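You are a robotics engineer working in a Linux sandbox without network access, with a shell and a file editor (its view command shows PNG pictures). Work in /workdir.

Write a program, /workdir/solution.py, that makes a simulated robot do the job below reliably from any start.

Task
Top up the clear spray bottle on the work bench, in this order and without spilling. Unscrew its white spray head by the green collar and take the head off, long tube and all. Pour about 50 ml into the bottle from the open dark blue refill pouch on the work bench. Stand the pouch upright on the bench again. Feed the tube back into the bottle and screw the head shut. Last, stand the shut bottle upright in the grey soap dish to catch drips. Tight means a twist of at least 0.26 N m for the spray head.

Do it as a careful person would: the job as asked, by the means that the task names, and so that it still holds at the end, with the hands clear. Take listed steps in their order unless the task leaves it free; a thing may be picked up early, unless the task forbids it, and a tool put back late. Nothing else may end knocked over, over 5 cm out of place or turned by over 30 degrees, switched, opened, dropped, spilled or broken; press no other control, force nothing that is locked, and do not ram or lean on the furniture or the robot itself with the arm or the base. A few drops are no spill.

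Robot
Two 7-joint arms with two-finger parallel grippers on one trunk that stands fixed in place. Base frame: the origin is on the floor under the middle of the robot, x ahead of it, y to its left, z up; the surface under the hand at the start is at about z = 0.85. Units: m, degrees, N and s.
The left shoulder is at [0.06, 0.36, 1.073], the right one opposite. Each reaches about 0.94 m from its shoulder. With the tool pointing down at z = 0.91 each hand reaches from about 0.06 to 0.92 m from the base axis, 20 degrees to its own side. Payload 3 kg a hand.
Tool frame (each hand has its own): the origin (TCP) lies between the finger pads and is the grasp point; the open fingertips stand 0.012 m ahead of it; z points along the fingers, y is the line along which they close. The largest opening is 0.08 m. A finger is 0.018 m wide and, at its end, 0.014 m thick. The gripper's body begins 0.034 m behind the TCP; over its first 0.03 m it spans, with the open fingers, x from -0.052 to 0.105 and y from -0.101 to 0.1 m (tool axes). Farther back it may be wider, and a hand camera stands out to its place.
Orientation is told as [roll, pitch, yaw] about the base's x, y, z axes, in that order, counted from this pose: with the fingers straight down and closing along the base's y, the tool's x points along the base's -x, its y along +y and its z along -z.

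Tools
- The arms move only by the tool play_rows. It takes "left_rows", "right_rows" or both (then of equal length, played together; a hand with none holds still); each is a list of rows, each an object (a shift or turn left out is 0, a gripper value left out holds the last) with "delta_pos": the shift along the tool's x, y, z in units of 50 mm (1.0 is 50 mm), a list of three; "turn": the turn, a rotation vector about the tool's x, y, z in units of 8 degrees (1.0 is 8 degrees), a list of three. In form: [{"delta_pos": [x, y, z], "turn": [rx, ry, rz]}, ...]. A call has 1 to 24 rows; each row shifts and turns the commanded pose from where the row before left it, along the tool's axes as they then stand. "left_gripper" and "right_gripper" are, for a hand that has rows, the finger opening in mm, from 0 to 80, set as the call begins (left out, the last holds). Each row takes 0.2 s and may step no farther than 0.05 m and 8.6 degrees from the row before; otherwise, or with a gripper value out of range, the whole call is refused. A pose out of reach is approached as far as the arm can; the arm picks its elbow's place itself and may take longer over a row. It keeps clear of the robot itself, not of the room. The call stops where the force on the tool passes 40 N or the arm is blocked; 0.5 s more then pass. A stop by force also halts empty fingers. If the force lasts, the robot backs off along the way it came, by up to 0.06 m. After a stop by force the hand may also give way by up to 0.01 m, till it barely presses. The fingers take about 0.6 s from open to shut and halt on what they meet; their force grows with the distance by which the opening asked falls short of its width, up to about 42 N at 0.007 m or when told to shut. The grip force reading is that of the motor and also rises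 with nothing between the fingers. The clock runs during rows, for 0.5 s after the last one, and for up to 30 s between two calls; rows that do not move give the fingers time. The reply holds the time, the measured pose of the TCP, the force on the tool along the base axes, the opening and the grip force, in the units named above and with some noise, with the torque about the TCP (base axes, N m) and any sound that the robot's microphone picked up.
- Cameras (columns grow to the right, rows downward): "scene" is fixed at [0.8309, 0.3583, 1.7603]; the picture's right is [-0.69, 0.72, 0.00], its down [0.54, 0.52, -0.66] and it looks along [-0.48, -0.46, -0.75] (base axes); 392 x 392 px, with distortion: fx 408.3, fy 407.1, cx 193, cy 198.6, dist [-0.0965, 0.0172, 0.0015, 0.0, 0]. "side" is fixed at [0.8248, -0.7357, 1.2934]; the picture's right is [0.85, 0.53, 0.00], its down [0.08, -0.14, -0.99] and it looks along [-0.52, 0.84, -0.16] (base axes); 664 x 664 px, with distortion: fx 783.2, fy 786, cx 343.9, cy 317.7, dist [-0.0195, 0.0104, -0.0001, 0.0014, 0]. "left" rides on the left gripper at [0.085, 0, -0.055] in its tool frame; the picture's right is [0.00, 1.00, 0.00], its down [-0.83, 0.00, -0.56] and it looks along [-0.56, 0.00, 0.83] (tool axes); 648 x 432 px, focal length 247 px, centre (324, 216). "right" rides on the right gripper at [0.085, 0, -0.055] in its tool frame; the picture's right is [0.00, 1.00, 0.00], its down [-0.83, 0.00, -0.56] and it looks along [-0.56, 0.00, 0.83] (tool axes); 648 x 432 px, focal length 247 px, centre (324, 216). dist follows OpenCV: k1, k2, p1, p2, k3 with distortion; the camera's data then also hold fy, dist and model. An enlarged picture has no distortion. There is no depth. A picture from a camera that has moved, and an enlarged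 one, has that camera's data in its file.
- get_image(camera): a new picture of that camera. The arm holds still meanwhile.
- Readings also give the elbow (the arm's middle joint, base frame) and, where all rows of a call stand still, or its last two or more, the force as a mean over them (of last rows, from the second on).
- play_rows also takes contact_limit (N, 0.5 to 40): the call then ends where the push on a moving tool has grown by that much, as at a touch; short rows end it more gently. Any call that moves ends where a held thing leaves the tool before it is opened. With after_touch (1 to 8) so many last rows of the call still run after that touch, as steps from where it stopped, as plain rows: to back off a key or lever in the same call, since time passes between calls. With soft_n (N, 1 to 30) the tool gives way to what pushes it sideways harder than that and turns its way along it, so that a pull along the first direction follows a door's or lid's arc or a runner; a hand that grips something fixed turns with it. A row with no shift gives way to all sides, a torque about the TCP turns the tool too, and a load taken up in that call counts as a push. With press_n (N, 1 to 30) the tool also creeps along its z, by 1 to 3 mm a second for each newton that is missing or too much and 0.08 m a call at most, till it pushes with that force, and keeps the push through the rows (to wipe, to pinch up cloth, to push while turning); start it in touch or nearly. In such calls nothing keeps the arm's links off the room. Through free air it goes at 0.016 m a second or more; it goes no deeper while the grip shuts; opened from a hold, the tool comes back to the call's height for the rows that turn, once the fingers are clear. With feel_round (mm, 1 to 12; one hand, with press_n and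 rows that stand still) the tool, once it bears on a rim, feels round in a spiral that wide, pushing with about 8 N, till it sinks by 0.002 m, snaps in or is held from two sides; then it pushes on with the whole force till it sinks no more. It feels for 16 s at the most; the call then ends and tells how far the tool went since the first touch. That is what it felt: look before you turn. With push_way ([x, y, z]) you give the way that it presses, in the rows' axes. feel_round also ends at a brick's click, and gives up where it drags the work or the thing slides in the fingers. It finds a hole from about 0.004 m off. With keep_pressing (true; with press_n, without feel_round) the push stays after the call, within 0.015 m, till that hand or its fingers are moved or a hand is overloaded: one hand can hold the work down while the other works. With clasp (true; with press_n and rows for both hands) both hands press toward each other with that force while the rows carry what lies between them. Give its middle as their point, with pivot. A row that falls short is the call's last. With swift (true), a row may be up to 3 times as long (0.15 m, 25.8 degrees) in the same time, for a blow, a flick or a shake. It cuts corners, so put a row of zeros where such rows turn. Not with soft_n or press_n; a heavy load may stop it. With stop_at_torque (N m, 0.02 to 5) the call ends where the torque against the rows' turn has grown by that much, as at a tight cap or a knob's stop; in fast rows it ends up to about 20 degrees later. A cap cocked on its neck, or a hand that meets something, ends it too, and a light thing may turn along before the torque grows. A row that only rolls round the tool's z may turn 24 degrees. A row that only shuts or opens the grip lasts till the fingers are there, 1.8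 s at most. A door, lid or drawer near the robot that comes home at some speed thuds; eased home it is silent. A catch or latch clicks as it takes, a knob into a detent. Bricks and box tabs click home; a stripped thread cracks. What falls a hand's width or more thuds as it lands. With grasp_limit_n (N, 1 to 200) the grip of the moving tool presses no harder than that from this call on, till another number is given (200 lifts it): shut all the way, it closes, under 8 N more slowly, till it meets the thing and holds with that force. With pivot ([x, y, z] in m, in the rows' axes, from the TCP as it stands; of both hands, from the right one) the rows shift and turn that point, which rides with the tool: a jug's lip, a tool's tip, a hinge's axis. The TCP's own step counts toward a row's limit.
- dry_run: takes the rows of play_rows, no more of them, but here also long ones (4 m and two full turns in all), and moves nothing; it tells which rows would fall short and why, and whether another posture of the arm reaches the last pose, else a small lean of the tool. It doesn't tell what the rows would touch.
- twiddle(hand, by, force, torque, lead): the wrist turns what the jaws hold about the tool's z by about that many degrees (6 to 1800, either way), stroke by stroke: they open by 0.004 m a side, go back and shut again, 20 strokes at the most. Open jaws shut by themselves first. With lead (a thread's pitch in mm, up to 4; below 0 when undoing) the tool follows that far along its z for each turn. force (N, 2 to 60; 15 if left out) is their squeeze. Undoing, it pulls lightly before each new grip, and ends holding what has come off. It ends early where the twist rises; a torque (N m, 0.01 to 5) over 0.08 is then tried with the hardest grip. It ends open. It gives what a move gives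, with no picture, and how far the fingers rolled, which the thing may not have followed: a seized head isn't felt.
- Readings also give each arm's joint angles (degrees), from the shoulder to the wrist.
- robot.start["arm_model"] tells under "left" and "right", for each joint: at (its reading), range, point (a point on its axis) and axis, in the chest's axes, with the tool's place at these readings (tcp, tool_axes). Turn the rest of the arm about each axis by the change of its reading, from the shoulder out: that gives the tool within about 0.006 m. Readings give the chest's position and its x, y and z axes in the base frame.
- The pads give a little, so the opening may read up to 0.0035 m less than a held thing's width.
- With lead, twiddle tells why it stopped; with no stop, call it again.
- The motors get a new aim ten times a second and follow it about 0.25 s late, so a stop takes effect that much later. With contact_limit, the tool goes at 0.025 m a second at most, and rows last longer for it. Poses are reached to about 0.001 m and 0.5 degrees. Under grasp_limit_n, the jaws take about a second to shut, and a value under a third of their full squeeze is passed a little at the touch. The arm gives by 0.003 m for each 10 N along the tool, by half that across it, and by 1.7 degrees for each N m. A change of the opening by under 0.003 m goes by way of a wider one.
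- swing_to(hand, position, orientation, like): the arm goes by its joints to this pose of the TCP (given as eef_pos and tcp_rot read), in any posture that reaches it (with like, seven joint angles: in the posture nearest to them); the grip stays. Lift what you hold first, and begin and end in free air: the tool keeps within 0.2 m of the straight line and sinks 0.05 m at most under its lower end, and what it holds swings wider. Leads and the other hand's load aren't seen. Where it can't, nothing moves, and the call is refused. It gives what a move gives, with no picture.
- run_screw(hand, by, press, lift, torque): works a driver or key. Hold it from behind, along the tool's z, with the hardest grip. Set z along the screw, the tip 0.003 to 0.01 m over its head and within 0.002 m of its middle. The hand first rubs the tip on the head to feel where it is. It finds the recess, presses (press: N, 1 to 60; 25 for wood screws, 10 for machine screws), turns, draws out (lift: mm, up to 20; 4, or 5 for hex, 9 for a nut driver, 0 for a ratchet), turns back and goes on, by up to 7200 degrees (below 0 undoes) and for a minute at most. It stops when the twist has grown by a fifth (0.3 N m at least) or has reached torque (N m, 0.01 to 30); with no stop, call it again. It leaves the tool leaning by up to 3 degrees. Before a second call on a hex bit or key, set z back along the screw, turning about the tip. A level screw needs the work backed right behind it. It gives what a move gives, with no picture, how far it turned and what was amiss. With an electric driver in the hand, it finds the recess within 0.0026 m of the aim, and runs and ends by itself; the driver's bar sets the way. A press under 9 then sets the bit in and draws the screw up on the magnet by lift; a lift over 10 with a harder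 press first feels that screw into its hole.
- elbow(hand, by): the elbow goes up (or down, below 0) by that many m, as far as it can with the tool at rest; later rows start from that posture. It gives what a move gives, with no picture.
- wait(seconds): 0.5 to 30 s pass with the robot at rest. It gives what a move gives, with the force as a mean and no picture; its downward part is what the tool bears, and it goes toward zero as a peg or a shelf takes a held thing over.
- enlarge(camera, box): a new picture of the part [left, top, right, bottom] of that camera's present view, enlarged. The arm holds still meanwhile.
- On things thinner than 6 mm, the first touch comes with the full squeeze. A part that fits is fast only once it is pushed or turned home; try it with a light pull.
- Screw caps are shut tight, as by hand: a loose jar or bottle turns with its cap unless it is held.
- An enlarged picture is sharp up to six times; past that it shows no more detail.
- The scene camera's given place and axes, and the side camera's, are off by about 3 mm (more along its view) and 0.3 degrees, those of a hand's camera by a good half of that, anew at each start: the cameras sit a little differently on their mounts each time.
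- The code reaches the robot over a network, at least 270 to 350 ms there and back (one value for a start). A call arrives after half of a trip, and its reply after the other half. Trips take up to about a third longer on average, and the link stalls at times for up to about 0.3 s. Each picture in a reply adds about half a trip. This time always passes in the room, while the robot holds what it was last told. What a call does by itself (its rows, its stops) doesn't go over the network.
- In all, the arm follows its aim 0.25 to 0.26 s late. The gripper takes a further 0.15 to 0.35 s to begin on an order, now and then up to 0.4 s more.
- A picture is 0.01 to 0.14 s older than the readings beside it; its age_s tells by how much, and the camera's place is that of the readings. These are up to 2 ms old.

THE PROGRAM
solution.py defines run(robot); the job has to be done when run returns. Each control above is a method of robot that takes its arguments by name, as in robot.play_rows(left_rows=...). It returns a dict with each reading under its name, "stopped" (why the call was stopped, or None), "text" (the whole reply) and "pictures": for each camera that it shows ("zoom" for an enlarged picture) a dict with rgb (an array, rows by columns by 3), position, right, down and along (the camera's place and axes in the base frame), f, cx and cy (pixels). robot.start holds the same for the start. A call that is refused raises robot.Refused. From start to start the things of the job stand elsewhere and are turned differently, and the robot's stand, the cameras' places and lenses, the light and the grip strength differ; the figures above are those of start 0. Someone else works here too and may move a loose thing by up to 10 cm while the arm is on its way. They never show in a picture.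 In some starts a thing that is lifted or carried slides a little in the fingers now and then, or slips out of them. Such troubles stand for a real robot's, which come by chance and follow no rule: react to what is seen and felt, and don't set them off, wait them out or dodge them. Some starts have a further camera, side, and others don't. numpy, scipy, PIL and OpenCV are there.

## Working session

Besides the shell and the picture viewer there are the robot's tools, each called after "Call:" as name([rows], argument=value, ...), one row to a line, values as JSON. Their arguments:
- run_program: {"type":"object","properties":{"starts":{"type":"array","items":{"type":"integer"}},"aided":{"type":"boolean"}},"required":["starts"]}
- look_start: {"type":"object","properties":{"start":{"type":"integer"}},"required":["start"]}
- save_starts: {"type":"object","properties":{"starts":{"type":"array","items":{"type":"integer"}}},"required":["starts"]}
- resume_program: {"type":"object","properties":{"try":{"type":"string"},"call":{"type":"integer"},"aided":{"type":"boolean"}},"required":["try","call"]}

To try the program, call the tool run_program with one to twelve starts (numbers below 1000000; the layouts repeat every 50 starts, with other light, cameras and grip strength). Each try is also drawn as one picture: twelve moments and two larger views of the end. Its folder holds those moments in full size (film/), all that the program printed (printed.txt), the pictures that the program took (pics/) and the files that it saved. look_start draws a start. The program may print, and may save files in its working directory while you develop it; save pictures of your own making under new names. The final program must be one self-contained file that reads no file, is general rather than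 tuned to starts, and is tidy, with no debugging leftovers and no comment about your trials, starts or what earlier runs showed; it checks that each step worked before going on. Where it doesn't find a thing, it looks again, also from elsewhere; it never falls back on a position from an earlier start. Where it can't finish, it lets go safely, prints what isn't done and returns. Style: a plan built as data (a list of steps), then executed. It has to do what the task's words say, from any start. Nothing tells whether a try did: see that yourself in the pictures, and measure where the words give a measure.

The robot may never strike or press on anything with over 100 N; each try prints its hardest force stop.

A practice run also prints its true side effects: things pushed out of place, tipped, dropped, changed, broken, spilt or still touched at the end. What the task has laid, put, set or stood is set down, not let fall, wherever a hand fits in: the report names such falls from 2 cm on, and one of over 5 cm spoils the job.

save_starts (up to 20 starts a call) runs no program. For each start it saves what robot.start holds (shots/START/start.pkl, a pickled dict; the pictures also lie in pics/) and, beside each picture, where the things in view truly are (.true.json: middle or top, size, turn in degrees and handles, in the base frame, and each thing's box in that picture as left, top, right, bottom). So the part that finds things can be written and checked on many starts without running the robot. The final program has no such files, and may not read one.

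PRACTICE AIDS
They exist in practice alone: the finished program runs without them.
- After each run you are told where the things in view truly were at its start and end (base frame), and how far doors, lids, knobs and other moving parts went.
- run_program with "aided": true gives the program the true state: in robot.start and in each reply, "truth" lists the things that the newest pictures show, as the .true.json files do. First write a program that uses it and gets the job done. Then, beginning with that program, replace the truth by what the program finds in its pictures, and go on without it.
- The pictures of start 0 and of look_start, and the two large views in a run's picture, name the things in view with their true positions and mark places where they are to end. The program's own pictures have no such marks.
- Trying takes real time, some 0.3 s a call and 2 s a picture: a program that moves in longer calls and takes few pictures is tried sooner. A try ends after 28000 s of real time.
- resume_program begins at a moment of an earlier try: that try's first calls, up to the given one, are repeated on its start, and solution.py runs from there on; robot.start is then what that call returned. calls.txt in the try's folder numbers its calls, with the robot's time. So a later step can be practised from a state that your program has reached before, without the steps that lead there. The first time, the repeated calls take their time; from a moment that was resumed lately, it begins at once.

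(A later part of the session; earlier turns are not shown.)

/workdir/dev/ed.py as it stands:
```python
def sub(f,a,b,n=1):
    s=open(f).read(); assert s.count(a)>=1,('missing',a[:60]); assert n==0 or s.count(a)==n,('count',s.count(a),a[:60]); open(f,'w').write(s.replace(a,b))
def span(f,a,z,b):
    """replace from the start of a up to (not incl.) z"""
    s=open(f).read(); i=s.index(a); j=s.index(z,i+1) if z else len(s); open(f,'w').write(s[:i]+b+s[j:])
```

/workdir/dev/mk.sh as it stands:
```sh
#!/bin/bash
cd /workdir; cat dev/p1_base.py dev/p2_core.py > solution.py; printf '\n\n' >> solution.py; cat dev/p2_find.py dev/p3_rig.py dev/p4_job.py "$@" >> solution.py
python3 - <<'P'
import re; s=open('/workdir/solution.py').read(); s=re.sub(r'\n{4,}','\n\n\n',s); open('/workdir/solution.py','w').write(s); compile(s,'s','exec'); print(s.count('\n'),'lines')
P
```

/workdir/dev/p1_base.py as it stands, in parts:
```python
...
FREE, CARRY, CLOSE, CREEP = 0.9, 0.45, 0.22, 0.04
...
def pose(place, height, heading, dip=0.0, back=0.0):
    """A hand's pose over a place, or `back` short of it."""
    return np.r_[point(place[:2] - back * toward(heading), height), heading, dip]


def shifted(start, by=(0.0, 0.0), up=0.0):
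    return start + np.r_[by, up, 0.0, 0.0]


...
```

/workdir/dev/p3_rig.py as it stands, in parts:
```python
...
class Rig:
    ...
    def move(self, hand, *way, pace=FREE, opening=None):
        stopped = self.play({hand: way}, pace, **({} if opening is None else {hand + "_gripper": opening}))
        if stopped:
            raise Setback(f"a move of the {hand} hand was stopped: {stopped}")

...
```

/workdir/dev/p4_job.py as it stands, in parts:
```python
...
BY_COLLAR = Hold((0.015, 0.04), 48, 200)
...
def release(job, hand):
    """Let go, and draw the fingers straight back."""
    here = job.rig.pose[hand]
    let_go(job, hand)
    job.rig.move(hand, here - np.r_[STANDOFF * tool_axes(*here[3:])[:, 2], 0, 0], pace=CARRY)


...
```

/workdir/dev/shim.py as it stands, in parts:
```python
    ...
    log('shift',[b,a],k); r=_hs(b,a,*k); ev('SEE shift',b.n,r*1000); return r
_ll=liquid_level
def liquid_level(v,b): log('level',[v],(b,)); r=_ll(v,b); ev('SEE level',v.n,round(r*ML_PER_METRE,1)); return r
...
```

```bash
cd /workdir; cat dev/p4_job.py
```

```text
# ---------------------------------------------------------------- holding and looking

class Hold(NamedTuple):
    widths: tuple   # the openings at which the fingers really hold the thing
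    opening: float  # to take it and to let it go, in millimetres
    force: float


BY_COLLAR = Hold((0.015, 0.04), 48, 200)
BY_BODY = Hold((0.042, 0.058), 80, 35)
BY_SEAL = Hold((0.0006, 0.008), 34, 200)

STANDOFF = 0.08
ROUGHLY = 0.025    # how well a thing's place is known from afar
SETTLING = 0.04    # how far a thing that was held askew may rock when it is let go
OVER_SMALL_THINGS = COLLAR_HEIGHT + 0.072
OPEN_DEPTH = 0.42  # farther in from the bench's edge, there may be a shelf overhead

# Where each hand looks over the bench from. It rests at the first place and sets out from the second.
LOOKOUTS = {"left": [(0.36, 0.38), (0.36, 0.14), (0.5, 0.2), (0.3, 0.2)],
            "right": [(0.36, -0.36), (0.36, -0.14), (0.5, -0.2), (0.3, -0.2)]}


class Job:
    """What is known of the things on the bench."""

    def __init__(self, robot):
        self.rig = Rig(robot)
        self.holds = dict.fromkeys(HANDS)
        self.views = []        # of the whole bench
        self.room = None
        self.bottle = None     # x, y, the nozzle's heading, the spray head's lift
        self.body = None       # the heading of the bottle's long side
        self.pouch = None      # x, y, the heading of its mouth, 0
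        self.dish = None       # x, y, the heading of its long side, 0
        self.turner = "left"   # the hand that works the collar; the other holds the bottle
        self.undone = False    # the collar is not tight
        self.head_off = False
        self.seat = None       # of the pouch, while it is in the pouring hand
        self.tilt = 88.0       # of the pouch, for the next sip
        self.poured = 0.0


def holding(job, hand):
    hold = job.holds[hand]
    return hold is not None and hold.widths[0] < job.rig.width(hand) < hold.widths[1]


def check_hold(job, hand):
    if not holding(job, hand):
        raise Setback(f"the {hand} hand has lost its hold")


def take(job, hand, hold, *approach):
    job.holds[hand] = hold
    job.rig.move(hand, *approach, pace=CLOSE, opening=hold.opening)
    job.rig.grip(hand, 0, hold.force)
    check_hold(job, hand)


def let_go(job, hand):
    """Open the fingers. A thing whose weight is still felt clings to a pad, and is wiped off on its support."""
    rig, here = job.rig, job.rig.pose[hand]
    rig.grip(hand, job.holds[hand].opening)
    for _ in range(3):
        rig.move(hand, shifted(here, up=0.003), pace=CLOSE)
        if rig.feel(hand)[0][2] > -0.45:
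            job.holds[hand] = None
            return
        rig.move(hand, shifted(here, up=-0.004), pace=CLOSE)
    raise Setback(f"the {hand} hand does not get rid of its load")


def release(job, hand):
    """Let go, and draw the fingers straight back."""
    here = job.rig.pose[hand]
    let_go(job, hand)
    job.rig.move(hand, here - np.r_[STANDOFF * tool_axes(*here[3:])[:, 2], 0, 0], pace=CARRY)


def lift(job, hand, by):
    job.rig.move(hand, shifted(job.rig.pose[hand], up=by), pace=CLOSE)
    check_hold(job, hand)


def carry(job, hand, route, heading):
    """Carry a lifted thing along a route; on the way, the hand turns to a heading."""
    here = job.rig.pose[hand]
    places = np.array([here[:2], *route])
    if job.room.is_tight(places):
        here = at_height(here, OVER_SMALL_THINGS)
    covered = np.cumsum(norm(np.diff(places, axis=0), axis=1) + 1e-6)
    headings = here[3] + (heading - here[3]) * covered / covered[-1]
    job.rig.move(hand, here, *[np.r_[place, here[2], turned, here[4]] for place, turned in zip(route, headings)],
                 pace=CARRY)
    check_hold(job, hand)


def set_down(job, hand, height, within=np.inf):
    """Lower a held thing until it stands, which it should with the hand at this height, and let it go."""
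    if not job.rig.lower(hand, height - 0.015) or abs(job.rig.height(hand) - height) > within:
        raise Setback(f"the {hand} hand's load does not meet its support")
    release(job, hand)


def go_to_lookout(job, hand, place, dip=80):
    here = job.rig.pose[hand]
    if job.room and here[0] > job.room.front + OPEN_DEPTH:
        job.rig.move(hand, np.r_[job.room.front + OPEN_DEPTH, here[1:]])
    job.rig.move(hand, aloft(job.rig.pose[hand]), pose(np.array(place), 0.57, 2 * INWARD[hand], dip), opening=80)


def find_bottle(job, views):
    """The bottle and the heading of its long side, or None."""
    if job.head_off:
        body = locate(BOTTLE, views, np.r_[job.bottle[:2], job.body, 0])
        bottle = None if body is None else np.r_[body[:2], job.bottle[2:]]
    elif job.bottle is None:
        bottle = locate(HEAD, views)
    else:
        bottle = locate(LOOSE_HEAD if job.undone else HEAD, views, job.bottle, 0.2)
    if bottle is None:
        return None
    if job.undone and norm(bottle[:2] - job.bottle[:2]) < ROUGHLY:
        return bottle, job.body
    body = locate(BOTTLE, views, np.r_[bottle[:3], 0], 0.01)
    in_line = body is None or (not job.undone and abs(wrap(body[2] - bottle[2], 180)) < 30)
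    return bottle, bottle[2] if in_line else body[2]


def survey(job):
    """Look from more and more places, until the bottle, the pouch and the dish are all found."""
    views = []
    for turn in range(len(LOOKOUTS["right"])):
        for hand in ["right"] if job.head_off else HANDS:
            go_to_lookout(job, hand, LOOKOUTS[hand][turn])
            views.append(job.rig.look(hand))
            if turn == 1:
                job.rig.unwind(hand)
            elif turn > 1:
                go_to_lookout(job, hand, LOOKOUTS[hand][1])
        if len(views) > 2:
            found = find_bottle(job, views), locate(POUCH, views), locate(DISH, views)
            if all(thing is not None for thing in found):
                (job.bottle, job.body), job.pouch, job.dish = found
                job.views = job.views[:4] + views
                job.room = Room(job.views, job.bottle, job.pouch, job.dish)
                return
    raise Setback("the bottle, the pouch and the dish are not all seen standing on the bench")


# ---------------------------------------------------------------- setting out

# The headings from which each hand can turn the collar, and hold the bottle's body.
TURN_RANGE = {"left": (-135.0, -55.0), "right": (65.0, 135.0)}
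HOLD_RANGE = {"left": (-95.0, -60.0), "right": (60.0, 95.0)}
NOZZLE_LEEWAY = 45.0  # the collar is free only from behind the nozzle, give or take this
LEAST_BEND = 16.0     # of a level wrist; straighter, it runs into a joint's stop
POUCH_HEADING = 80.0  # of its mouth, while it stands ready


def at_collar(bottle, heading, back=0.0):
    return pose(bottle, COLLAR_HEIGHT + bottle[3], heading, back=back)


def fits_collar(job, hand, bottle, heading):
    """Whether a hand can get at the collar from this heading: wrist bent inward, clear of the pouch and the wall."""
    bend = wrap(heading - heading_of(bottle[:2] - SHOULDER[hand])) * np.sign(INWARD[hand])
    arm = bottle[:2] - np.outer([0.12, 0.22, 0.32], toward(heading))
    return (bend > LEAST_BEND and gap(arm, job.pouch).min() > 0.11 and arm[:, 1].max() < job.room.wall - 0.1
            and job.rig.reaches(hand, at_collar(bottle, heading, STANDOFF), at_collar(bottle, heading)))


def circle_to(job, hand, heading):
    """Bring a free hand to its standoff from the collar, round the bottle if it is there already."""
    here, goal = job.rig.pose[hand], at_collar(job.bottle, heading, STANDOFF)
    if abs(heading - here[3]) > 1 and norm(here[:3] - at_collar(job.bottle, here[3], STANDOFF)[:3]) < 0.04:
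        job.rig.move(hand, *arc(here, job.bottle, heading - here[3]), goal)
    else:
        job.rig.travel(hand, goal)
    job.rig.raise_elbow(hand)


def sight_head(job, hand):
    """Look at the spray head from above and a little to one side, where the nozzle shows."""
    aside = (0.1 if job.bottle[0] < 0.44 else -0.1, 0)
    job.rig.travel(hand, shifted(pose(job.bottle, 0.4, INWARD[hand], 25, back=0.1), aside))
    job.bottle = confirm(HEAD, [job.rig.look(hand)], job.bottle, ROUGHLY)


def sight_collar(job, hand, tolerance=0.012):
    view = job.rig.look(hand, point(job.bottle, 0.24), 0.05 + tolerance)
    job.bottle = confirm(COLLAR, [view], job.bottle, tolerance)


def grip_collar(job, hand, heading):
    circle_to(job, hand, heading)
    sight_collar(job, hand)
    take(job, hand, BY_COLLAR, at_collar(job.bottle, heading, 0.05), at_collar(job.bottle, heading))


def carry_bottle(job, hand, spot, heading, obstacles):
    angle = heading - job.rig.pose[hand][3]
    carry(job, hand, job.room.route(job.bottle, spot, obstacles), heading)
    job.bottle = np.r_[spot[:2], job.bottle[2] + angle, job.bottle[3]]
    job.body += angle


def shift_bottle(job, spot):
    """Carry the bottle to a spot by its collar, and stand it with its long side across the robot."""
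    turn = wrap(90 - job.body, 180)
    for hand, aside in product(HANDS, (-10, -25, 5, -40, 20, 35)):
        heading = wrap(job.bottle[2] + aside)
        handy = max(abs(heading - INWARD[hand]), abs(heading + turn - INWARD[hand])) < 60
        if handy and fits_collar(job, hand, job.bottle, heading):
            grip_collar(job, hand, heading)
            lift(job, hand, 0.03)
            carry_bottle(job, hand, spot, heading + turn, [job.pouch, job.dish])
            set_down(job, hand, COLLAR_HEIGHT)
            sight_collar(job, hand, SETTLING)
            return
    raise Setback("the collar is out of reach")


def make_room(job):
    """Move the bottle off if its head is in the way of a hand over the pouch."""
    ends = job.bottle[:2] + np.outer([-0.04, 0.01, 0.06], toward(job.bottle[2]))
    if norm(ends - job.pouch[:2], axis=1).min() < 0.135:
        go_to_lookout(job, "right", LOOKOUTS["right"][0])
        sight_head(job, "left")
        shift_bottle(job, job.room.spot_aside(job.bottle, job.pouch, job.dish))
    go_to_lookout(job, "left", LOOKOUTS["left"][0])


def park_pouch(job):
    """Stand the pouch to the right of where the bottle is worked on, with its mouth toward it."""
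    rig = job.rig
    work_spot = job.bottle[:2] if job.undone else job.room.work_spot(job.dish)
    spot = job.room.pouch_spot(work_spot, job.dish)
    ahead, aside = job.pouch[:2] - work_spot
    if -0.13 < ahead < 0.07 and -0.56 < aside < -0.445 and abs(wrap(job.pouch[2] - POUCH_HEADING)) < 10:
        return

    def over(height, dip):
        return pose(job.pouch, height, heading + wrap(job.pouch[2] - heading, 180), dip)

    if rig.pose["right"][4] < 45:
        go_to_lookout(job, "right", LOOKOUTS["right"][0])
    heading = 210 + wrap(job.pouch[2] - 210, 180)
    dip = next((dip for dip in (90, 110, 70)
                if rig.reaches("right", aloft(over(LIFT_PINCH, dip)), over(LIFT_PINCH, dip))), None)
    if dip is None:
        raise Setback("the pouch is out of reach")
    rig.travel("right", aloft(over(LIFT_PINCH, dip)))
    job.pouch = confirm(POUCH, [rig.look("right")], job.pouch, ROUGHLY)
    take(job, "right", BY_SEAL, over(0.28, dip), over(LIFT_PINCH, dip))
    lift(job, "right", 0.03)
    heading = rig.pose["right"][3]
    carry(job, "right", job.room.route(job.pouch, spot, [job.bottle, job.dish], tall=job.bottle), heading)
    carry(job, "right", [spot], 170 + wrap(heading + POUCH_HEADING - job.pouch[2] - 170))
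    set_down(job, "right", LIFT_PINCH)
    job.pouch = confirm(POUCH, [rig.look("right")], np.r_[spot, POUCH_HEADING, 0], SETTLING)


def centre_bottle(job):
    """Bring the bottle between the hands."""
    job.rig.travel("right", pose(job.pouch, 0.4, INWARD["right"], 25))
    sight_head(job, "left")
    spot = job.room.work_spot(job.dish)
    slack = 4 if job.undone else 1
    if norm(job.bottle[:2] - spot) > 0.015 * slack or abs(wrap(job.body - 90, 180)) > 5 * slack:
        shift_bottle(job, spot)
    circle_to(job, "left", INWARD["left"])


# ---------------------------------------------------------------- the screw

SNUG_TORQUE, TIGHT_TORQUE, JAM_TORQUE = 0.18, 0.42, 0.8


def at_body(bottle, heading, back=0.0):
    return pose(bottle, 0.11, heading, back=0.018 + back)


def hold_bottle(job, hand):
    """Take the bottle by its body, so that the other hand can work the collar."""
    in_line = INWARD[hand] + wrap(job.body - INWARD[hand], 180)
    heading = np.clip(in_line, *HOLD_RANGE[hand])
    if abs(heading - in_line) > 25:
        raise Setback("the bottle stands too far askew to be held")
    job.turner, job.body = OTHER[hand], heading
    circle_to(job, hand, heading)
    job.rig.move(hand, at_body(job.bottle, heading, 0.06), opening=BY_BODY.opening)
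    if not job.holds[job.turner]:
        sight_collar(job, job.turner, ROUGHLY)
    take(job, hand, BY_BODY, at_body(job.bottle, heading))


def turn_bottle(job, heading):
    """Turn the whole bottle on its spot, until the hand that holds its body has this heading."""
    hand = OTHER[job.turner]
    angle = heading - job.rig.pose[hand][3]
    if abs(angle) > 1:
        job.rig.move(hand, *arc(job.rig.pose[hand], job.bottle, angle), pace=CARRY)
        job.bottle[2] += 0 if job.head_off else angle
        job.body += angle


def release_bottle(job):
    hand = OTHER[job.turner]
    turn_bottle(job, INWARD[hand])
    let_go(job, hand)
    job.rig.move(hand, at_body(job.bottle, INWARD[hand], 0.06), at_collar(job.bottle, INWARD[hand], STANDOFF),
                 pace=CARRY)


def best_stroke(job, way):
    """The angle of the longest stroke that the hands can make now, and the headings to begin it from."""
    holder = OTHER[job.turner]
    turns = np.linspace(*TURN_RANGE[job.turner][::way], 41)
    holds = np.linspace(*HOLD_RANGE[holder][::-way], 15)
    strokes = [(abs(turns[-1] - turn) + abs(holds[-1] - hold), turn, hold)
               for turn in turns for hold in holds
               if abs(wrap(job.bottle[2] + hold - job.rig.pose[holder][3] - turn)) <= NOZZLE_LEEWAY]
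    return max(strokes, default=(0, None, None))


def begin_stroke(job, way):
    """Take a new grip on the collar; the hands change roles when the nozzle has come round."""
    if best_stroke(job, way)[0] < 30:
        release_bottle(job)
        hold_bottle(job, job.turner)
    angle, turn, hold = best_stroke(job, way)
    if not angle:
        raise Setback("neither hand can get at the collar")
    turn_bottle(job, hold)
    grip_collar(job, job.turner, turn)


def stroke_left(job, way):
    """How far the turning and the holding hand can still swing, undoing for way = 1."""
    turner, holder = job.turner, OTHER[job.turner]
    return np.array([TURN_RANGE[turner][way > 0] - job.rig.pose[turner][3],
                     HOLD_RANGE[holder][way < 0] - job.rig.pose[holder][3]])


def twist(job, way, most=360.0, pace=CARRY, **options):
    """Turn collar and bottle against each other, to the stroke's end or by `most`; tell of any stop."""
    rig, hands = job.rig, (job.turner, OTHER[job.turner])
< truncated lines 352-395 >
...d does not come loose")


def hold_head_aside(job):
    """Lift the tube clear, and hold the spray head where the left camera can watch the bottle."""
    here = job.rig.pose["left"]
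    watch = pose(job.bottle[:2] + (-0.039, 0.261), 0.28, -135)
    check_hold(job, "left")
    if norm(here[:3] - watch[:3]) < 0.015:
        return
    job.rig.move("left", shifted(here, up=0.015),
                 at_height(shifted(here, -TUBE_BEND / 2 * toward(job.bottle[2])), TUBE_CLEAR), pace=CLOSE)
    check_hold(job, "left")
    job.rig.move("left", at_height(watch, TUBE_CLEAR), watch, pace=CARRY)
    check_hold(job, "left")


def take_head_off(job):
    job.head_off = True
    hold_head_aside(job)
    release_bottle(job)


# ---------------------------------------------------------------- pouring

POUR_ML = 50
SIP_ML = 17
ML_PER_METRE = 3200  # of the liquid's level in the bottle
ML_PER_DEGREE = 11   # of the pouch's tilt
POUR_HEADING = 110   # at full tilt; it keeps the wrist off its stop
POUR_APPROACH = ((10, 0.03, 0.1), (40, 0.03, 0.04), (60, 0.025, 0.01))  # tilt, up, back
SIP_PATH = (10, *(0, 0.5) * 5, 0, 10)  # degrees short of a sip's tilt: tip, linger, and tip back


def sight_neck(job, headings=(120, 60)):
    """Find the open bottle's neck from close by; give the views."""
    rig, views = job.rig, []
    for heading in headings:
        here, station = rig.pose["right"], pose(job.bottle, 0.26, heading, 10, back=STANDOFF)
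        if norm(here[:2] - station[:2]) < 0.1 and here[4] < 15:
            rig.move("right", *arc(here, job.bottle, heading - here[3]), station)
        else:
            rig.travel("right", station)
        views.append(rig.look("right", point(job.bottle, 0.255), 0.06))
    job.bottle[:2] = confirm(NECK, views, np.r_[job.bottle[:3], 0], 0.02)[:2]
    return views


def at_pouch(pouch, back=0.0):
    return pose(pouch, POUR_PINCH[1], wrap(pouch[2]), back=back - POUR_PINCH[0])


def sight_lip(job):
    """See how the pouch sits in the fingers."""
    check_hold(job, "right")
    tool, axes = job.rig.measured("right")
    view = job.rig.look("right", tool + axes @ in_pinch(POUCH_LIP, job.seat), 0.045)
    job.seat = find_seat(view, tool, axes, job.seat)


def take_pouch(job):
    """Pinch the pouch's top seal at the corner away from its mouth."""
    rig = job.rig
    rig.travel("right", pose(job.pouch, 0.4, wrap(job.pouch[2]), 45, back=STANDOFF))
    views = [rig.look("right")]
    job.pouch = confirm(POUCH, views, job.pouch, ROUGHLY)
    rig.travel("right", at_pouch(job.pouch, back=STANDOFF))
    views.append(rig.look("right"))
    confirm(POUCH, views[1:], job.pouch)
    job.pouch = confirm(POUCH, views, job.pouch)
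    take(job, "right", BY_SEAL, at_pouch(job.pouch))
    job.seat = np.zeros(3)
    lift(job, "right", 0.04)
    sight_lip(job)


def pouring(job, tilt, up=0.0, back=0.0):
    """The right hand's pose that has the tilted pouch's lip over the bottle's mouth."""
    heading = np.interp(tilt, (45, 70), (POUCH_HEADING, POUR_HEADING))
    goal = pose(job.bottle, MOUTH_HEIGHT + 0.0085 + up, heading, tilt + job.seat[0], back)
    goal[:3] -= tool_axes(*goal[3:]) @ in_pinch(POUCH_LIP, job.seat)
    return goal


def content(job):
    """The millilitres in the bottle, but for a fixed amount."""
    view = job.rig.look("left", point(job.bottle, 0.04), 0.06)
    return ML_PER_METRE * liquid_level(view, np.r_[job.bottle[:2], job.body, 0])


def check_aim(job):
    """See that the pouch's lip and the bottle's neck are both still where they are thought to be."""
    sight_lip(job)
    confirm(NECK, [job.rig.look("left", point(job.bottle, MOUTH_HEIGHT), 0.045)], np.r_[job.bottle[:3], 0], 0.013)


def pour(job):
    """Pour in sips, and read the bottle's level after each to choose the next one's tilt and length."""
    rig = job.rig
    before = content(job) - job.poured
    rig.move("right", *[pouring(job, *stage) for stage in POUR_APPROACH], pace=CLOSE)
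    check_aim(job)
    rig.move("right", pouring(job, 72), pace=CLOSE)
    while job.poured < POUR_ML - 3:
        if job.tilt > 110:
            raise Setback("no more comes out of the pouch")
        check_aim(job)
        share = np.clip((POUR_ML - job.poured) / SIP_ML, 0.45, 1)
        rig.move("right", *[pouring(job, job.tilt - less) for less in SIP_PATH], pace=0.25 / share)
        rig.feel("right", 2)
        sip = content(job) - before - job.poured
        job.poured += sip
        job.tilt += np.clip((sip + 2.5 * (SIP_ML - sip / share)) / ML_PER_DEGREE, -1, 3.5 * share)
    rig.move("right", pouring(job, 70), pace=CLOSE)
    rig.feel("right", 4)


def stand_pouch(job):
    """Right the pouch and stand it where it was, unless that is done already."""
    if job.seat is None:
        return
    rig = job.rig
    stages = [pouring(job, *stage) for stage in POUR_APPROACH[::-1] if stage[0] < rig.pose["right"][4] - 3]
    rig.move("right", *stages, shifted(at_pouch(job.pouch), up=0.04), pace=CLOSE)
    check_hold(job, "right")
    set_down(job, "right", POUR_PINCH[1])
    job.seat = None
    job.pouch = confirm(POUCH, [rig.look("right")], job.pouch, SETTLING)


# ---------------------------------------------------------------- closing up

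def regain_head(job):
    """Take the spray head off again if it has slipped out of the fingers onto the bottle."""
    if not job.head_off:
        centre_bottle(job)
        unscrew(job)
        take_head_off(job)


def aim_tube(job):
    """Tip the left hand until the tube is seen hanging straight; give the pose that has it over the neck."""
    rig = job.rig
    hover = pose(job.bottle[:2] - TUBE_BEND * toward(job.bottle[2]), TUBE_CLEAR, TURN_RANGE["left"][1])
    dips_to_try = iter((-12, -24, -35, -45, 10, 20))
    for headings in [(120, 60), (60, 120)] * 5:
        check_hold(job, "left")
        rig.move("left", at_height(rig.pose["left"], TUBE_CLEAR), hover, pace=CARRY)
        views = sight_neck(job, headings)
        tip = locate(TUBE_TIP, views, np.r_[job.bottle[:3], TUBE_CLEAR - TUBE_LENGTH], 0.06)
        if tip is None:
            hover[4] = next(dips_to_try, 0)
            continue
        miss = tip[:2] - job.bottle[:2]
        straight = np.clip(hover[4] + np.degrees(miss @ toward(hover[3]) / TUBE_LENGTH), -45, 20)
        if abs(straight - hover[4]) < 2:
            return shifted(hover, -miss)
        hover[4] = straight
    raise Setback("the tube's tip is not seen over the bottle")


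def right_head(job):
    """Turn a spray head that has swung in the fingers upright again, with the bottle's neck guiding its tube."""
    rig = job.rig
    here = rig.pose["left"]
    hold_bottle(job, "right")
    rig.grip("left", 0, 12)
    rig.move("left", np.r_[here[:4], 3], np.r_[here[:4], 0], pace=CLOSE)
    release_bottle(job)
    check_hold(job, "left")


def feed_tube(job):
    """Lower the tube into the bottle, until the collar hangs level a little above the neck."""
    rig = job.rig
    aimed = aim_tube(job)
    if rig.play({"left": [aimed, shifted(aimed, up=-0.06)]}, 2 * CREEP, contact_limit=2):
        raise Setback("the tube does not go in")
    if abs(aimed[4]) > 8:
        rig.move("left", pose(job.bottle, COLLAR_HEIGHT + 0.12, *aimed[3:]), pace=CLOSE)
        right_head(job)
    rig.move("left", pose(job.bottle, COLLAR_HEIGHT + 0.06, *rig.pose["left"][3:]), pace=CLOSE)


def seat_collar(job):
    """Centre the collar over the neck by sight, steady the bottle, and feel the collar home."""
    rig = job.rig
    views = sight_neck(job, (60, 120))
    tool = rig.measured("left")[0] - point((0, 0), COLLAR_HEIGHT)
    collar = confirm(HELD_COLLAR, views, np.r_[tool[:2], 0, tool[2]], ROUGHLY)
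    offset = tool - collar[[0, 1, 3]]
    seated = COLLAR_HEIGHT + THREAD_LENGTH + offset[2]
    above = pose(job.bottle[:2] + offset[:2], seated + 0.024, *rig.pose["left"][3:])
    hold_bottle(job, "right")
    for _ in range(5):
        rig.move("left", above, pace=2 * CREEP)
        if not rig.lower("left", seated - 0.008):
            break
        if rig.height("left") > seated + 0.008:
            rig.feel_home("left")
        check_hold(job, "left")
        if rig.height("left") < seated + 0.008:
            job.head_off, job.bottle[3] = False, THREAD_LENGTH
            if norm(offset) > 0.008:
                release(job, "left")
            return
    raise Setback("the collar does not sit on the neck")


def screw_shut(job):
    """Screw on in full strokes, and in small steps once the collar resists."""
    if not job.holds["right"]:
        circle_to(job, "left", INWARD["left"])
        hold_bottle(job, "right")
    for _ in range(12):
        if not job.holds[job.turner]:
            begin_stroke(job, -1)
        twist(job, -1, stop_at_torque=SNUG_TORQUE)
        torque = job.rig.feel(job.turner, 2)[1][2]
        while torque < TIGHT_TORQUE and stroke_left(job, -1)[0] < -1:
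            twist(job, -1, most=2.0 if torque > 0.15 else 8.0, pace=CLOSE)
            torque = job.rig.feel(job.turner, 2)[1][2]
        release(job, job.turner)
        if torque >= TIGHT_TORQUE:
            release_bottle(job)
            if job.bottle[3] > THREAD_LENGTH / 2:
                raise Setback("the collar binds before it is down")
            job.undone, job.bottle[3] = False, 0.0
            return
    raise Setback("the spray head does not come tight")


def dish_has_moved(job, hand):
    """Look whether the dish is still in its place; if it does not seem so, find it from more sides."""
    y = np.clip(job.dish[1] - 0.3 * np.sign(INWARD[hand]), *sorted(y for _, y in LOOKOUTS[hand][:2]))
    views = []
    for x in (0.38, 0.5, 0.3):
        go_to_lookout(job, hand, (x, y), 90)
        views.append(job.rig.look(hand))
        seen = locate(DISH, views, job.dish)
        if seen is not None and norm(seen[:2] - job.dish[:2]) < 0.008 and abs(wrap(seen[2] - job.dish[2], 180)) < 12:
            return False
    if seen is None:
        raise Setback("the soap dish is not seen near where it was")
    job.dish = seen
    return True


def headings_for_dish(job, hand, takes):
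    """The headings to take the bottle from and to put it down from, so that it lies along the dish."""
    def cost(headings):
        first, last = headings
        askew = abs(wrap(job.body + last - first - job.dish[2], 180))
        return max(askew, 6) + 0.3 * abs(abs(last) - 60)

    puts = [heading for heading in np.sign(INWARD[hand]) * np.arange(20, 106, 5)
            if fits_collar(job, hand, job.dish, heading)]
    if not takes or not puts:
        raise Setback("the bottle or the soap dish is out of reach")
    return min(product(takes, puts), key=cost)


def check_collar_grip(job, hand):
    if not shows_nozzle(job.rig.look(hand), job.rig.pose[hand]):
        raise Setback("the bottle has slid in the fingers")


def into_dish(job):
    """One hand carries the bottle while the other watches the dish."""
    hand = min(HANDS, key=lambda hand: abs(wrap(job.bottle[2] - INWARD[hand])))
    go_to_lookout(job, OTHER[hand], LOOKOUTS[OTHER[hand]][0])
    sight_head(job, hand)
    nozzle = INWARD[hand] + wrap(job.bottle[2] - INWARD[hand])
    takes = [heading for heading in nozzle + np.linspace(-NOZZLE_LEEWAY, NOZZLE_LEEWAY, 13)
             if abs(heading) <= 140 and fits_collar(job, hand, job.bottle, heading)]
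    grip_collar(job, hand, headings_for_dish(job, hand, takes)[0])
    lift(job, hand, 0.04)
    check_collar_grip(job, hand)
    for _ in range(4):
        last = headings_for_dish(job, hand, [job.rig.pose[hand][3]])[1]
        carry_bottle(job, hand, job.dish, last, [job.pouch])
        check_collar_grip(job, hand)
        if not dish_has_moved(job, OTHER[hand]):
            set_down(job, hand, COLLAR_HEIGHT + DISH_FLOOR, within=0.006)
            job.bottle[3] = DISH_FLOOR
            sight_collar(job, hand)
            return
    raise Setback("the soap dish does not stay in one place")


def clear_hands(job):
    for hand in HANDS:
        go_to_lookout(job, hand, LOOKOUTS[hand][0])


# ---------------------------------------------------------------- the plan

PLAN = [
    ("find the things on the bench", [survey]),
    ("unscrew the spray head and take it off", [make_room, park_pouch, centre_bottle, unscrew, take_head_off]),
    ("pour from the pouch into the bottle", [hold_head_aside, park_pouch, sight_neck, take_pouch, pour]),
    ("stand the pouch on the bench again", [stand_pouch, park_pouch]),
    ("feed the tube back into the bottle", [regain_head, feed_tube, seat_collar]),
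    ("screw the spray head shut", [screw_shut]),
    ("stand the bottle in the soap dish", [survey, into_dish]),
    ("take the hands away", [clear_hands]),
]
ATTEMPTS = 6


def clear_of_dish(job, hand):
    """Take a bottle that hangs over the dish back to the open bench."""
    here = job.rig.pose[hand]
    if job.holds[hand] is BY_COLLAR and not job.undone and gap(here[:2], job.dish) < 0.03:
        job.bottle = np.r_[here[:2], job.bottle[2], 0]
        job.rig.move(hand, at_height(here, COLLAR_HEIGHT + 0.06), pace=CLOSE)
        carry_bottle(job, hand, job.room.work_spot(job.dish), here[3], [job.pouch])


def put_down(job):
    """Stand what the hands carry and let it go. A spray head that is off the bottle stays in hand."""
    job.head_off = job.head_off and holding(job, "left")
    if job.seat is not None and holding(job, "right"):
        stand_pouch(job)
    job.seat = None
    for hand in (job.turner, OTHER[job.turner]):
        if hand == "left" and job.head_off:
            hold_head_aside(job)
        elif job.holds[hand] is BY_BODY:
            release_bottle(job)
        elif holding(job, hand):
            clear_of_dish(job, hand)
            set_down(job, hand, COLLAR_HEIGHT)
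        elif job.holds[hand]:
            release(job, hand)


def give_up(job):
    """Put everything down, a loose spray head on its side, and take the hands away."""
    put_down(job)
    if job.head_off:
        here = job.rig.pose["left"]
        job.rig.move("left", np.r_[here[:4], 90], at_height(np.r_[here[:4], 90], 0.1), pace=CARRY)
        set_down(job, "left", 0.03)
    clear_hands(job)


def carry_out(job, steps):
    """Run the steps of one stage; after a setback, free the hands, look again and begin anew."""
    for attempt in range(ATTEMPTS):
        try:
            for step in dict.fromkeys([put_down, survey] * (attempt > 0) + steps):
                step(job)
            return True
        except (Setback, job.rig.robot.Refused) as setback:
            print(f"Setback: {setback}.")
    return False


def run(robot):
    job = Job(robot)
    for number, (_, steps) in enumerate(PLAN):
        if not carry_out(job, steps):
            print("Not done:", "; ".join(name for name, _ in PLAN[number:]))
            try:
                give_up(job)
            except (Setback, robot.Refused) as setback:
                print(f"The hands stay where they are: {setback}.")
            return
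    print(f"Done: poured about {job.poured:.0f} ml.")
```

```bash
cd /workdir; cat dev/p3_rig.py; sed -n 350,397p dev/p4_job.py
```

```text
# ---------------------------------------------------------------- the robot

class Rig:
    """Moves the hands through poses, and reads their senses."""

    def __init__(self, robot):
        self.robot = robot
        self.state = robot.start
        self.pose = {hand: np.r_[0, 0, 0, 2 * INWARD[hand], 90] for hand in HANDS}
        self.axes = {}
        self.camera = {}
        for hand in HANDS:
            self.sync(hand)
            self.camera[hand] = Camera(robot.start["pictures"][hand], *self.measured(hand))

    def measured(self, hand):
        turn = Rotation.from_euler("xyz", self.state[hand + "_tcp_rot"], degrees=True)
        return np.array(self.state[hand + "_eef_pos"]), turn.as_matrix() * [-1, 1, -1]

    def sync(self, hand):
        """Take the measured pose as the one that the next rows start from."""
        position, axes = self.measured(hand)
        heading = self.pose[hand][3] + wrap(heading_of(axes[:, 1]) + 90 - self.pose[hand][3])
        dip = heading_of([axes[:2, 2] @ toward(heading), -axes[2, 2]])
        self.pose[hand], self.axes[hand] = np.r_[position, heading, dip], axes

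    def rows(self, hand, poses):
        position, axes = self.pose[hand][:3], self.axes[hand]
        rows = []
        for goal in poses:
            goal_axes = tool_axes(*goal[3:])
            turn = Rotation.from_matrix(axes.T @ goal_axes).as_rotvec(degrees=True)
            rows.append({"delta_pos": (axes.T @ (goal[:3] - position) / 0.05).tolist(),
                         "turn": (turn / 8).tolist()})
            position, axes = goal[:3], goal_axes
        return rows

    def play(self, ways, pace, **options):
        """Move hands together through their lists of poses; tell why they stopped early."""
        ways = {hand: np.vstack([self.pose[hand], way]) for hand, way in ways.items()}
        legs = np.diff(np.stack(list(ways.values())), axis=1)
        effort = np.maximum(norm(legs[..., :3], axis=2) / 0.05, norm(legs[..., 3:], axis=2) / 8.6)
        marks = np.r_[0, np.cumsum(effort.max(axis=0) / pace + 1e-6)]
        cuts = np.linspace(0, marks[-1], int(marks[-1] / 22) + 2)
        for begin, end in zip(cuts, cuts[1:]):
            count = np.arange(1, int(end - begin) + 4)
            eased = np.cumsum(np.minimum(3, np.minimum(count, count[::-1])))
            times = begin + (end - begin) * eased / eased[-1]
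            poses = {hand: np.column_stack([np.interp(times, marks, part) for part in way.T])
                     for hand, way in ways.items()}
            rows = {hand + "_rows": self.rows(hand, poses[hand]) for hand in ways}
            self.state = self.robot.play_rows(**rows, **options)
            if self.state["stopped"]:
                for hand in HANDS:
                    self.sync(hand)
                return self.state["stopped"]
            for hand in ways:
                self.arrive(hand, poses[hand][-1])
        return None

    def arrive(self, hand, goal):
        """Note that a hand is at its goal; when it is unloaded, learn from how it misses it."""
        position, axes = self.measured(hand)
        if norm(position - goal[:3]) > 0.012:
            self.sync(hand)
            raise Setback(f"the {hand} hand cannot reach its goal")
        share = 0.2 if norm(self.state[hand + "_wrist_force"]) < 2 else 0.0
        self.pose[hand] = goal + np.r_[share * (position - goal[:3]), 0, 0]
        self.axes[hand] = Rotation.from_matrix([tool_axes(*goal[3:]), axes]).mean([1 - share, share]).as_matrix()

    def move(self, hand, *way, pace=FREE, opening=None):
        stopped = self.play({hand: way}, pace, **({} if opening is None else {hand + "_gripper": opening}))
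        if stopped:
            raise Setback(f"a move of the {hand} hand was stopped: {stopped}")

    def travel(self, hand, goal):
        """Go to a pose; unless it is close by, over the top of all that stands on the bench."""
        here = self.pose[hand]
        if norm(goal[:2] - here[:2]) > 0.025 or abs(goal[3] - here[3]) > 15:
            self.move(hand, aloft(here), aloft(goal), goal)
        elif norm(goal[:3] - here[:3]) > 0.003 or norm(goal[3:] - here[3:]) > 1:
            self.move(hand, goal)

    def raise_elbow(self, hand):
        """Bring an elbow that has sunk back up, so that the forearm stays clear of the pouch."""
        sunk = BENCH + ELBOW_HEIGHT - self.state[hand + "_elbow"][2]
        if sunk > 0.05:
            self.state = self.robot.elbow(hand=hand, by=sunk)

    def unwind(self, hand):
        """In free air, swing an arm whose shoulder has twisted round back into a posture like its first."""
        if abs(self.state[hand + "_joint angles"][2]) > 110:
            with suppress(self.robot.Refused):
                self.state = self.robot.swing_to(
                    hand=hand, position=self.state[hand + "_eef_pos"], orientation=self.state[hand + "_tcp_rot"],
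                    like=self.robot.start[hand + "_joint angles"])
                self.sync(hand)

    def lower(self, hand, height):
        """Sink until something bears the hand or its load; tell whether that came about."""
        return bool(self.play({hand: [at_height(self.pose[hand], height)]}, CREEP, contact_limit=2.5))

    def feel_home(self, hand):
        """Press a held thing lightly down on a rim, and feel round for where it sinks."""
        self.state = self.robot.play_rows(
            **{hand + "_rows": [{}] * 3}, press_n=4, feel_round=4, push_way=(-UP @ self.axes[hand]).tolist())
        self.sync(hand)

    def height(self, hand):
        return self.pose[hand][2] - BENCH

    def reaches(self, hand, *way):
        reply = self.robot.dry_run(**{hand + "_rows": self.rows(hand, way)})
        return "every row is in reach" in reply["text"]

    def grip(self, hand, opening, force=200):
        """Set the fingers' opening in millimetres."""
        self.state = self.robot.play_rows(
            **{hand + "_rows": [{}] * 2, hand + "_gripper": opening}, grasp_limit_n=force)

    def width(self, hand):
        return self.state[hand + "_width"]

    def feel(self, hand, count=1):
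        """The mean force and torque on a resting hand."""
        readings = []
        for _ in range(count):
            self.state = self.robot.wait(seconds=0.5)
            readings.append([self.state[hand + "_mean force"], self.state[hand + "_torque"]])
        return np.mean(readings, axis=0)

    def look(self, hand, at=None, span=0.05):
        """A view from a hand: the whole picture, or enlarged to `span` round a point."""
        camera = self.camera[hand]
        if at is None:
            return camera.view(self.robot.get_image(camera=hand)["pictures"][hand])
        position, axes = self.measured(hand)
        box = camera.box(axes.T @ (at - position), span)
        return camera.view(self.robot.enlarge(camera=hand, box=box)["pictures"]["zoom"])


    """Turn collar and bottle against each other, to the stroke's end or by `most`; tell of any stop."""
    rig, hands = job.rig, (job.turner, OTHER[job.turner])
    starts = [rig.pose[hand] for hand in hands]
    angles = stroke_left(job, way)
    angles *= most / max(np.ptp(angles), most)
    rises = THREAD_PITCH * (angles[0] - angles[1]) / 360, 0.0
    stopped = rig.play({hand: arc(start, job.bottle, angle, rise)
                        for hand, start, angle, rise in zip(hands, starts, angles, rises)}, pace, **options)
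    collar, body = [rig.pose[hand][3] - start[3] for hand, start in zip(hands, starts)]
    job.bottle[2] += collar
    job.bottle[3] = np.clip(job.bottle[3] + THREAD_PITCH * (collar - body) / 360, 0, THREAD_LENGTH)
    job.body += body
    for hand in hands:
        check_hold(job, hand)
    return stopped


def head_comes_up(job):
    """Pull lightly on the collar: lift it off the neck if it is free, and ease off if it is not."""
    before = {hand: [job.rig.pose[hand]] for hand in HANDS}
    held_back = job.rig.play({"left": [shifted(job.rig.pose["left"], up=0.03)]}, CREEP, contact_limit=10)
    check_hold(job, "left")
    if held_back:
        job.rig.play(before, CREEP)
    return not held_back


def unscrew(job):
    """Undo the collar stroke by stroke. One that was loosened before is first run into its thread."""
    hold_bottle(job, "right")
    loosened = job.undone
    if loosened:
        begin_stroke(job, -1)
        twist(job, -1, stop_at_torque=SNUG_TORQUE)
        release(job, job.turner)
    for _ in range(11):
        begin_stroke(job, 1)
        job.undone = True
        stopped = twist(job, 1, stop_at_torque=JAM_TORQUE)
        if stopped:
            raise Setback(f"the collar does not turn: {stopped}")
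        may_be_free = loosened or job.bottle[3] > 0.95 * THREAD_LENGTH
        if job.turner == "left" and may_be_free and head_comes_up(job):
            return
        release(job, job.turner)
    raise Setback("the spray head does not come loose")
```

```bash
cd /workdir; grep -n "head_shift" -r dev/*.py solution.py; awk '/development shim/{f=1} f' solution.py | tail -n +62; grep -h "RES G" runs/051_*/events.txt | head -40
```

```text
dev/p2_find.py:177:def head_shift(before, after, tool, axes):
dev/p4_retry.py:106:    return abs(head_shift(before, rig.look(hand), *rig.measured(hand))) > 0.005
dev/shim.py:51:_hs=head_shift
dev/shim.py:52:def head_shift(b,a,*k):
solution.py:409:def head_shift(before, after, tool, axes):
solution.py:1474:_hs=head_shift
solution.py:1475:def head_shift(b,a,*k):
PLAN[:]=[(n,[_wrapstep(f) for f in fs]) for n,fs in PLAN]
_run=run
def run(robot):
    global SPY
    SPY=Spy(robot); _run(SPY)

def tb():
    o=TR['spray bottle']; return np.r_[np.array(o['centre'])*1000,o['yaw'],o.get('tilt') or 0]
def begin(robot):
    global SPY
    SPY=Spy(robot); rig=Rig.__new__(Rig); rig.robot=SPY; rig.state=robot.start; rig.pose={hand: np.r_[0, 0, 0, 2 * INWARD[hand], 90] for hand in HANDS}; rig.axes={}
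    for h in HANDS: rig.sync(h)
    return rig
def rel(rig,here,tag,feel=True):
    f=rig.feel('left')[0] if feel else np.zeros(3); b=tb(); A=np.array([toward(here[3]),toward(here[3]-90)])
    print(tag,'hand',np.round(np.r_[A@(rig.measured('left')[0]-here[:3])[:2],rig.measured('left')[0][2]-here[2]]*1000).astype(int).tolist(),'bottle',np.round(np.r_[A@(b[:2]-here[:2]*1000),b[2:]]).astype(int).tolist(),'F',np.round(np.r_[A@f[:2],f[2]],1).tolist())
def off(here,back=0,up=0,side=0): return shifted(here,(-back*toward(here[3])+side*toward(here[3]-90))/1000,up/1000)
def exp(job):
    rig=job.rig; h='left'; R={}; rng=np.random.default_rng(int(tb()[0]+tb()[1])); spot=tb()[:2]/1000
    rig.travel(h,at_collar(np.r_[spot,-90,0],-90,STANDOFF))
    for k in range(40):
        v='AEFGI'[k%5]
        b=np.r_[tb()[:2]/1000+rng.normal(0,0.0008,2),TR['spray head']['yaw'],0]; hd=b[2]+rng.choice([-1,1])*rng.uniform(7,19)
        if tb()[4]>10: print('fell',k); break
        dip=10*(v=='E'); back=0.006*(v=='F')+0.003*(v=='E')
        rig.move(h,pose(b,COLLAR_HEIGHT,hd,dip,back),pace=CARRY,opening=48)
        rig.grip(h,0)
        rig.move(h,shifted(rig.pose[h],up=0.004),pose(spot,COLLAR_HEIGHT+0.003,hd-90-b[2],dip,back),pace=CARRY)
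        rig.lower(h,COLLAR_HEIGHT-0.004); a=tb(); w=rig.width(h); here=rig.pose[h]
        if v=='G':
            rig.move(h,shifted(here,up=-0.0015),pace=CLOSE); w=(w,rig.state[h+'_wrist_force'][2]); rig.move(h,shifted(here,up=-0.004),pace=0.02,opening=48)
        elif v=='I': rig.grip(h,0,3); rig.grip(h,48,3)
        else: rig.grip(h,48)
        d=tb()-a
        rig.move(h,shifted(here,-0.035*toward(here[3])),pace=CARRY); e=tb()-a
        R.setdefault(v,[]).append(f'{norm(d[:2]):.0f}'+(f'>{norm(e[:2]):.0f}' if norm((e-d)[:2])>2.5 else '')); ev('RES',v,d,e,round(hd-b[2]),w)
    print(*[v+': '+' '.join(R[v]) for v in R],sep=' | ')
PLAN[:]=[('exp',[exp])]
RES G [-1. -1.  0.  0.  0.] [-1. -1.  0.  0.  0.] 10 (0.0326, 2.8)
RES G [-4.  1.  0.  1.  0.] [-4.  1.  0.  1.  0.] -10 (0.0324, 3.2)
RES G [0. 0. 0. 0. 0.] [0. 0. 0. 0. 0.] -19 (0.0325, 3.9)
RES G [  0.  -2.   0. -12.   0.] [  0.  -2.   0. -12.   0.] 11 (0.032, 3.5)
RES G [ 1. -1.  0.  0.  0.] [ 1. -1.  0.  0.  0.] -17 (0.0323, 3.2)
RES G [ 0. -1.  0.  0.  1.] [-1. -1.  0.  0.  0.] -11 (0.0321, 3.5)
RES G [0. 0. 0. 0. 0.] [0. 0. 0. 0. 0.] 15 (0.0323, 4.9)
RES G [-1.  1.  0. -1.  0.] [-1.  1.  0. -1.  0.] 12 (0.0323, 6.3)
RES G [-1. -1.  0.  0. -1.] [-1. -1.  0.  0. -1.] 8 (0.0319, 2.2)
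RES G [ 0. -1.  0.  0.  0.] [ 0. -1.  0.  0.  0.] -15 (0.0319, 6.3)
RES G [0. 0. 0. 0. 0.] [0. 0. 0. 0. 0.] 8 (0.0322, 6.0)
RES G [1. 0. 0. 0. 0.] [1. 0. 0. 0. 0.] -11 (0.0322, 2.8)
RES G [1. 0. 0. 0. 0.] [1. 0. 0. 0. 0.] 8 (0.0322, 2.5)
RES G [1. 0. 0. 0. 0.] [1. 0. 0. 0. 0.] -9 (0.0322, 3.4)
RES G [0. 0. 0. 0. 0.] [0. 0. 0. 0. 0.] 13 (0.0321, 2.6)
RES G [-1.  1.  0.  4.  1.] [0. 1. 0. 4. 0.] 13 (0.0321, 1.7)
RES G [3. 1. 0. 0. 0.] [3. 1. 0. 0. 0.] -7 (0.0322, 3.7)
RES G [ 1. -1.  0.  0.  0.] [ 1. -1.  0.  0.  0.] -15 (0.0323, 2.7)
RES G [0. 1. 0. 0. 0.] [0. 1. 0. 0. 0.] 8 (0.032, 3.0)
RES G [0. 1. 0. 0. 0.] [0. 1. 0. 0. 0.] -7 (0.0322, 2.4)
RES G [0. 0. 0. 0. 0.] [0. 0. 0. 0. 0.] 14 (0.0321, 3.3)
RES G [ 0.  0.  0. -1.  0.] [-1.  0.  0. -1.  0.] 15 (0.0323, 5.2)
RES G [0. 0. 0. 0. 0.] [0. 0. 0. 0. 0.] -14 (0.0322, 6.2)
RES G [0. 0. 0. 0. 0.] [0. 0. 0. 0. 0.] 12 (0.0322, 3.6)
RES G [-4. -1.  0.  1.  0.] [-4. -1.  0.  1.  0.] 17 (0.0322, 2.2)
RES G [-2.  1.  0. -4.  0.] [-2.  1.  0. -4.  0.] -10 (0.0325, 3.1)
RES G [2. 0. 0. 0. 0.] [2. 0. 0. 0. 0.] -9 (0.032, 2.8)
RES G [0. 1. 0. 0. 0.] [1. 1. 0. 0. 0.] -11 (0.0323, 3.1)
RES G [1. 0. 0. 0. 0.] [1. 0. 0. 0. 0.] -18 (0.0322, 3.7)
RES G [0. 0. 0. 0. 0.] [0. 0. 0. 0. 0.] 16 (0.0322, 3.0)
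RES G [-1.  0.  0.  0. -1.] [-1.  0.  0.  0. -1.] 15 (0.0324, 3.6)
RES G [1. 1. 0. 0. 0.] [1. 1. 0. 0. 0.] -8 (0.0322, 5.6)
```

```bash
cd /workdir; sed -n 160,205p dev/p2_find.py; cat dev/ed.py; cat dev/t_cling.py; grep -n "^FREE\|CREEP" dev/p1_base.py
```

```text
                - trust * abs(seat[2] - near[2]))

    seat = refine(score, [near + (sag, 0, 0) for sag in (-10, -5, -2, 0, 2, 5)], (600, 1, 1), (0.002, 0.0006))
    if score(seat, 0.0006) < 0.35 or any(abs(seat) > (5, 0.006, 0.009)):
        raise Setback("the pouch has slid in the fingers")
    return seat


def shows_nozzle(view, hand):
    """Whether the nozzle shows beyond the spray head as high as it does in a grip by the collar."""
    lift = hand[2] - BENCH - COLLAR_HEIGHT
    edge = millimetres([[55, across, 274] for across in (-4, 0, 4)])
    stances = product(hand[3] + np.arange(-66, 67, 3), lift + np.linspace(-0.005, 0.005, 11))
    edges = np.array([placed(edge, (*hand[:2], *stance)) for stance in stances])
    return view.sample("green", edges, 0).max() > 0.12


def head_shift(before, after, tool, axes):
    """How far the spray head between a resting hand's fingers has moved sideways from one view to the next."""
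    top = np.array([[[51, across, along] for across in np.arange(-19, 19.1, 0.5)] for along in (-3, 0, 3)])

    def profile(view, aside):
        return view.read("light", view.project(tool + (top + [0, aside, 0]) / 1000 @ axes.T), 1)

    return min(np.arange(-14, 14.1, 0.5), key=lambda aside: norm(profile(after, aside) - profile(before, 0))) / 1000


def liquid_level(view, bottle):
    """The height at which the liquid's blue ends on the bottle's far wall."""
    far = np.sign((bottle[:2] - view.position[:2]) @ toward(bottle[2]))
    heights = np.arange(0, 90, 0.1)
    lines = np.array([[(36 * far, across, height) for height in heights] for across in range(-10, 11, 2)]) / 1000
    blue = view.read("blue", view.project(placed(lines, bottle)), 1)
    plateau = np.median(blue[:, :80])
    if plateau < 0.25:
        raise Setback("the liquid in the bottle is not to be seen")
    return np.median(heights[np.cumsum(blue - plateau / 2, axis=1).argmax(axis=1)]) / 1000


# ---------------------------------------------------------------- room on the bench

def gap(places, thing):
    """How far places are from the side of the bottle, the pouch or the dish."""
    offsets = places - thing[:2]
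    along = np.clip(offsets @ toward(thing[2]), -0.03, 0.03)
    return norm(offsets - along[..., None] * toward(thing[2]), axis=-1) - 0.035
def sub(f,a,b,n=1):
    s=open(f).read(); assert s.count(a)>=1,('missing',a[:60]); assert n==0 or s.count(a)==n,('count',s.count(a),a[:60]); open(f,'w').write(s.replace(a,b))
def span(f,a,z,b):
    """replace from the start of a up to (not incl.) z"""
    s=open(f).read(); i=s.index(a); j=s.index(z,i+1) if z else len(s); open(f,'w').write(s[:i]+b+s[j:])
import re,glob,sys,numpy as np
np.set_printoptions(suppress=True,precision=1,linewidth=200)
def tr(l,n):
    m=re.search(n+r'(\[.*?\]) y(\S+) t(\S+)',l)
    return None if not m else np.r_[np.array(eval(m[1]))*1000,float(m[2]),float(m[3]) if m[3]!='None' else 0]
N={};lifts=[];Fz=[]
for run in sorted(glob.glob('/workdir/runs/'+sys.argv[1]+'/events.txt')):
    L=open(run).read().splitlines()
    for i,l in enumerate(L[:-4]):
        m=re.match(r"(\d+) \S+ \{'(\w)\w+_gripper': (48|80|34), 'grasp",l)
        if not(m and ' wait ' in L[i+2]): continue
        H=m[2].upper(); n='pouch' if m[3]=='34' else 'ottle'
        free='contact_limit\': 2.5' in L[i-1]; N[m[3],free]=N.get((m[3],free),0)+1
        f=eval(re.search(H+r' F(\[.*?\])',L[i+2])[1])
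        z=[eval(re.search(H+r' (\[.*?\])',L[k])[1])[2] for k in(i,i+1)]
        a,b,c=[tr(L[k],n) for k in (i-1,i,i+1)]
        if free: lifts.append((z[1]-z[0])*1000); Fz.append(f[2])
        moved=free and a is not None and np.linalg.norm((c-a)[:2])>3.5
        if f[2]<=-0.45 or moved:
            seq=[]
            for k in range(i,i+10):
                if ' wait ' in L[k]: seq.append('F%s'%re.search(H+r' F(\[.*?\])',L[k])[1].replace(' ',''))
                elif L[k][0].isdigit() and free and a is not None and tr(L[k],n) is not None: seq.append(str((tr(L[k],n)-a).astype(int).tolist()).replace(' ',''))
                elif not L[k][0].isdigit(): break
            print(run.split('/')[3].replace('_start','/'),m[1],H,m[3],'free' if free else 'held',f'up{(z[1]-z[0])*1000:.1f}',*seq)
print(N,np.percentile(lifts,[0,5,50,95,100]),np.round(np.percentile(Fz,[2,5,50,95,100]),2).tolist())
39:FREE, CARRY, CLOSE, CREEP = 0.9, 0.45, 0.22, 0.04
```

```bash
cd /workdir/dev; python3 - <<'P'
from ed import *
span('p2_find.py','def head_shift','def liquid_level','')
span('shim.py','_hs=head_shift','_ll=liquid_level','')
sub('p4_job.py','''def set_down(job, hand, height, within=np.inf):''','''def open_bearing_down(job, hand):
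    """Open the fingers while they press a standing thing lightly down, so that no pad drags it along."""
    rig, here = job.rig, job.rig.pose[hand]
    rig.move(hand, shifted(here, up=-0.0015), pace=CLOSE)
    rig.move(hand, shifted(here, up=-0.004), pace=CREEP / 2, opening=job.holds[hand].opening)
    rig.move(hand, here, pace=CLOSE)


def set_down(job, hand, height, within=np.inf):''')
sub('p4_job.py','''does not meet its support")
    release(job, hand)''','''does not meet its support")
    if job.holds[hand] is BY_COLLAR and not job.head_off:
        open_bearing_down(job, hand)
    release(job, hand)''')
P
cd ..; dev/mk.sh dev/shim.py
```

```text
1488 lines
```

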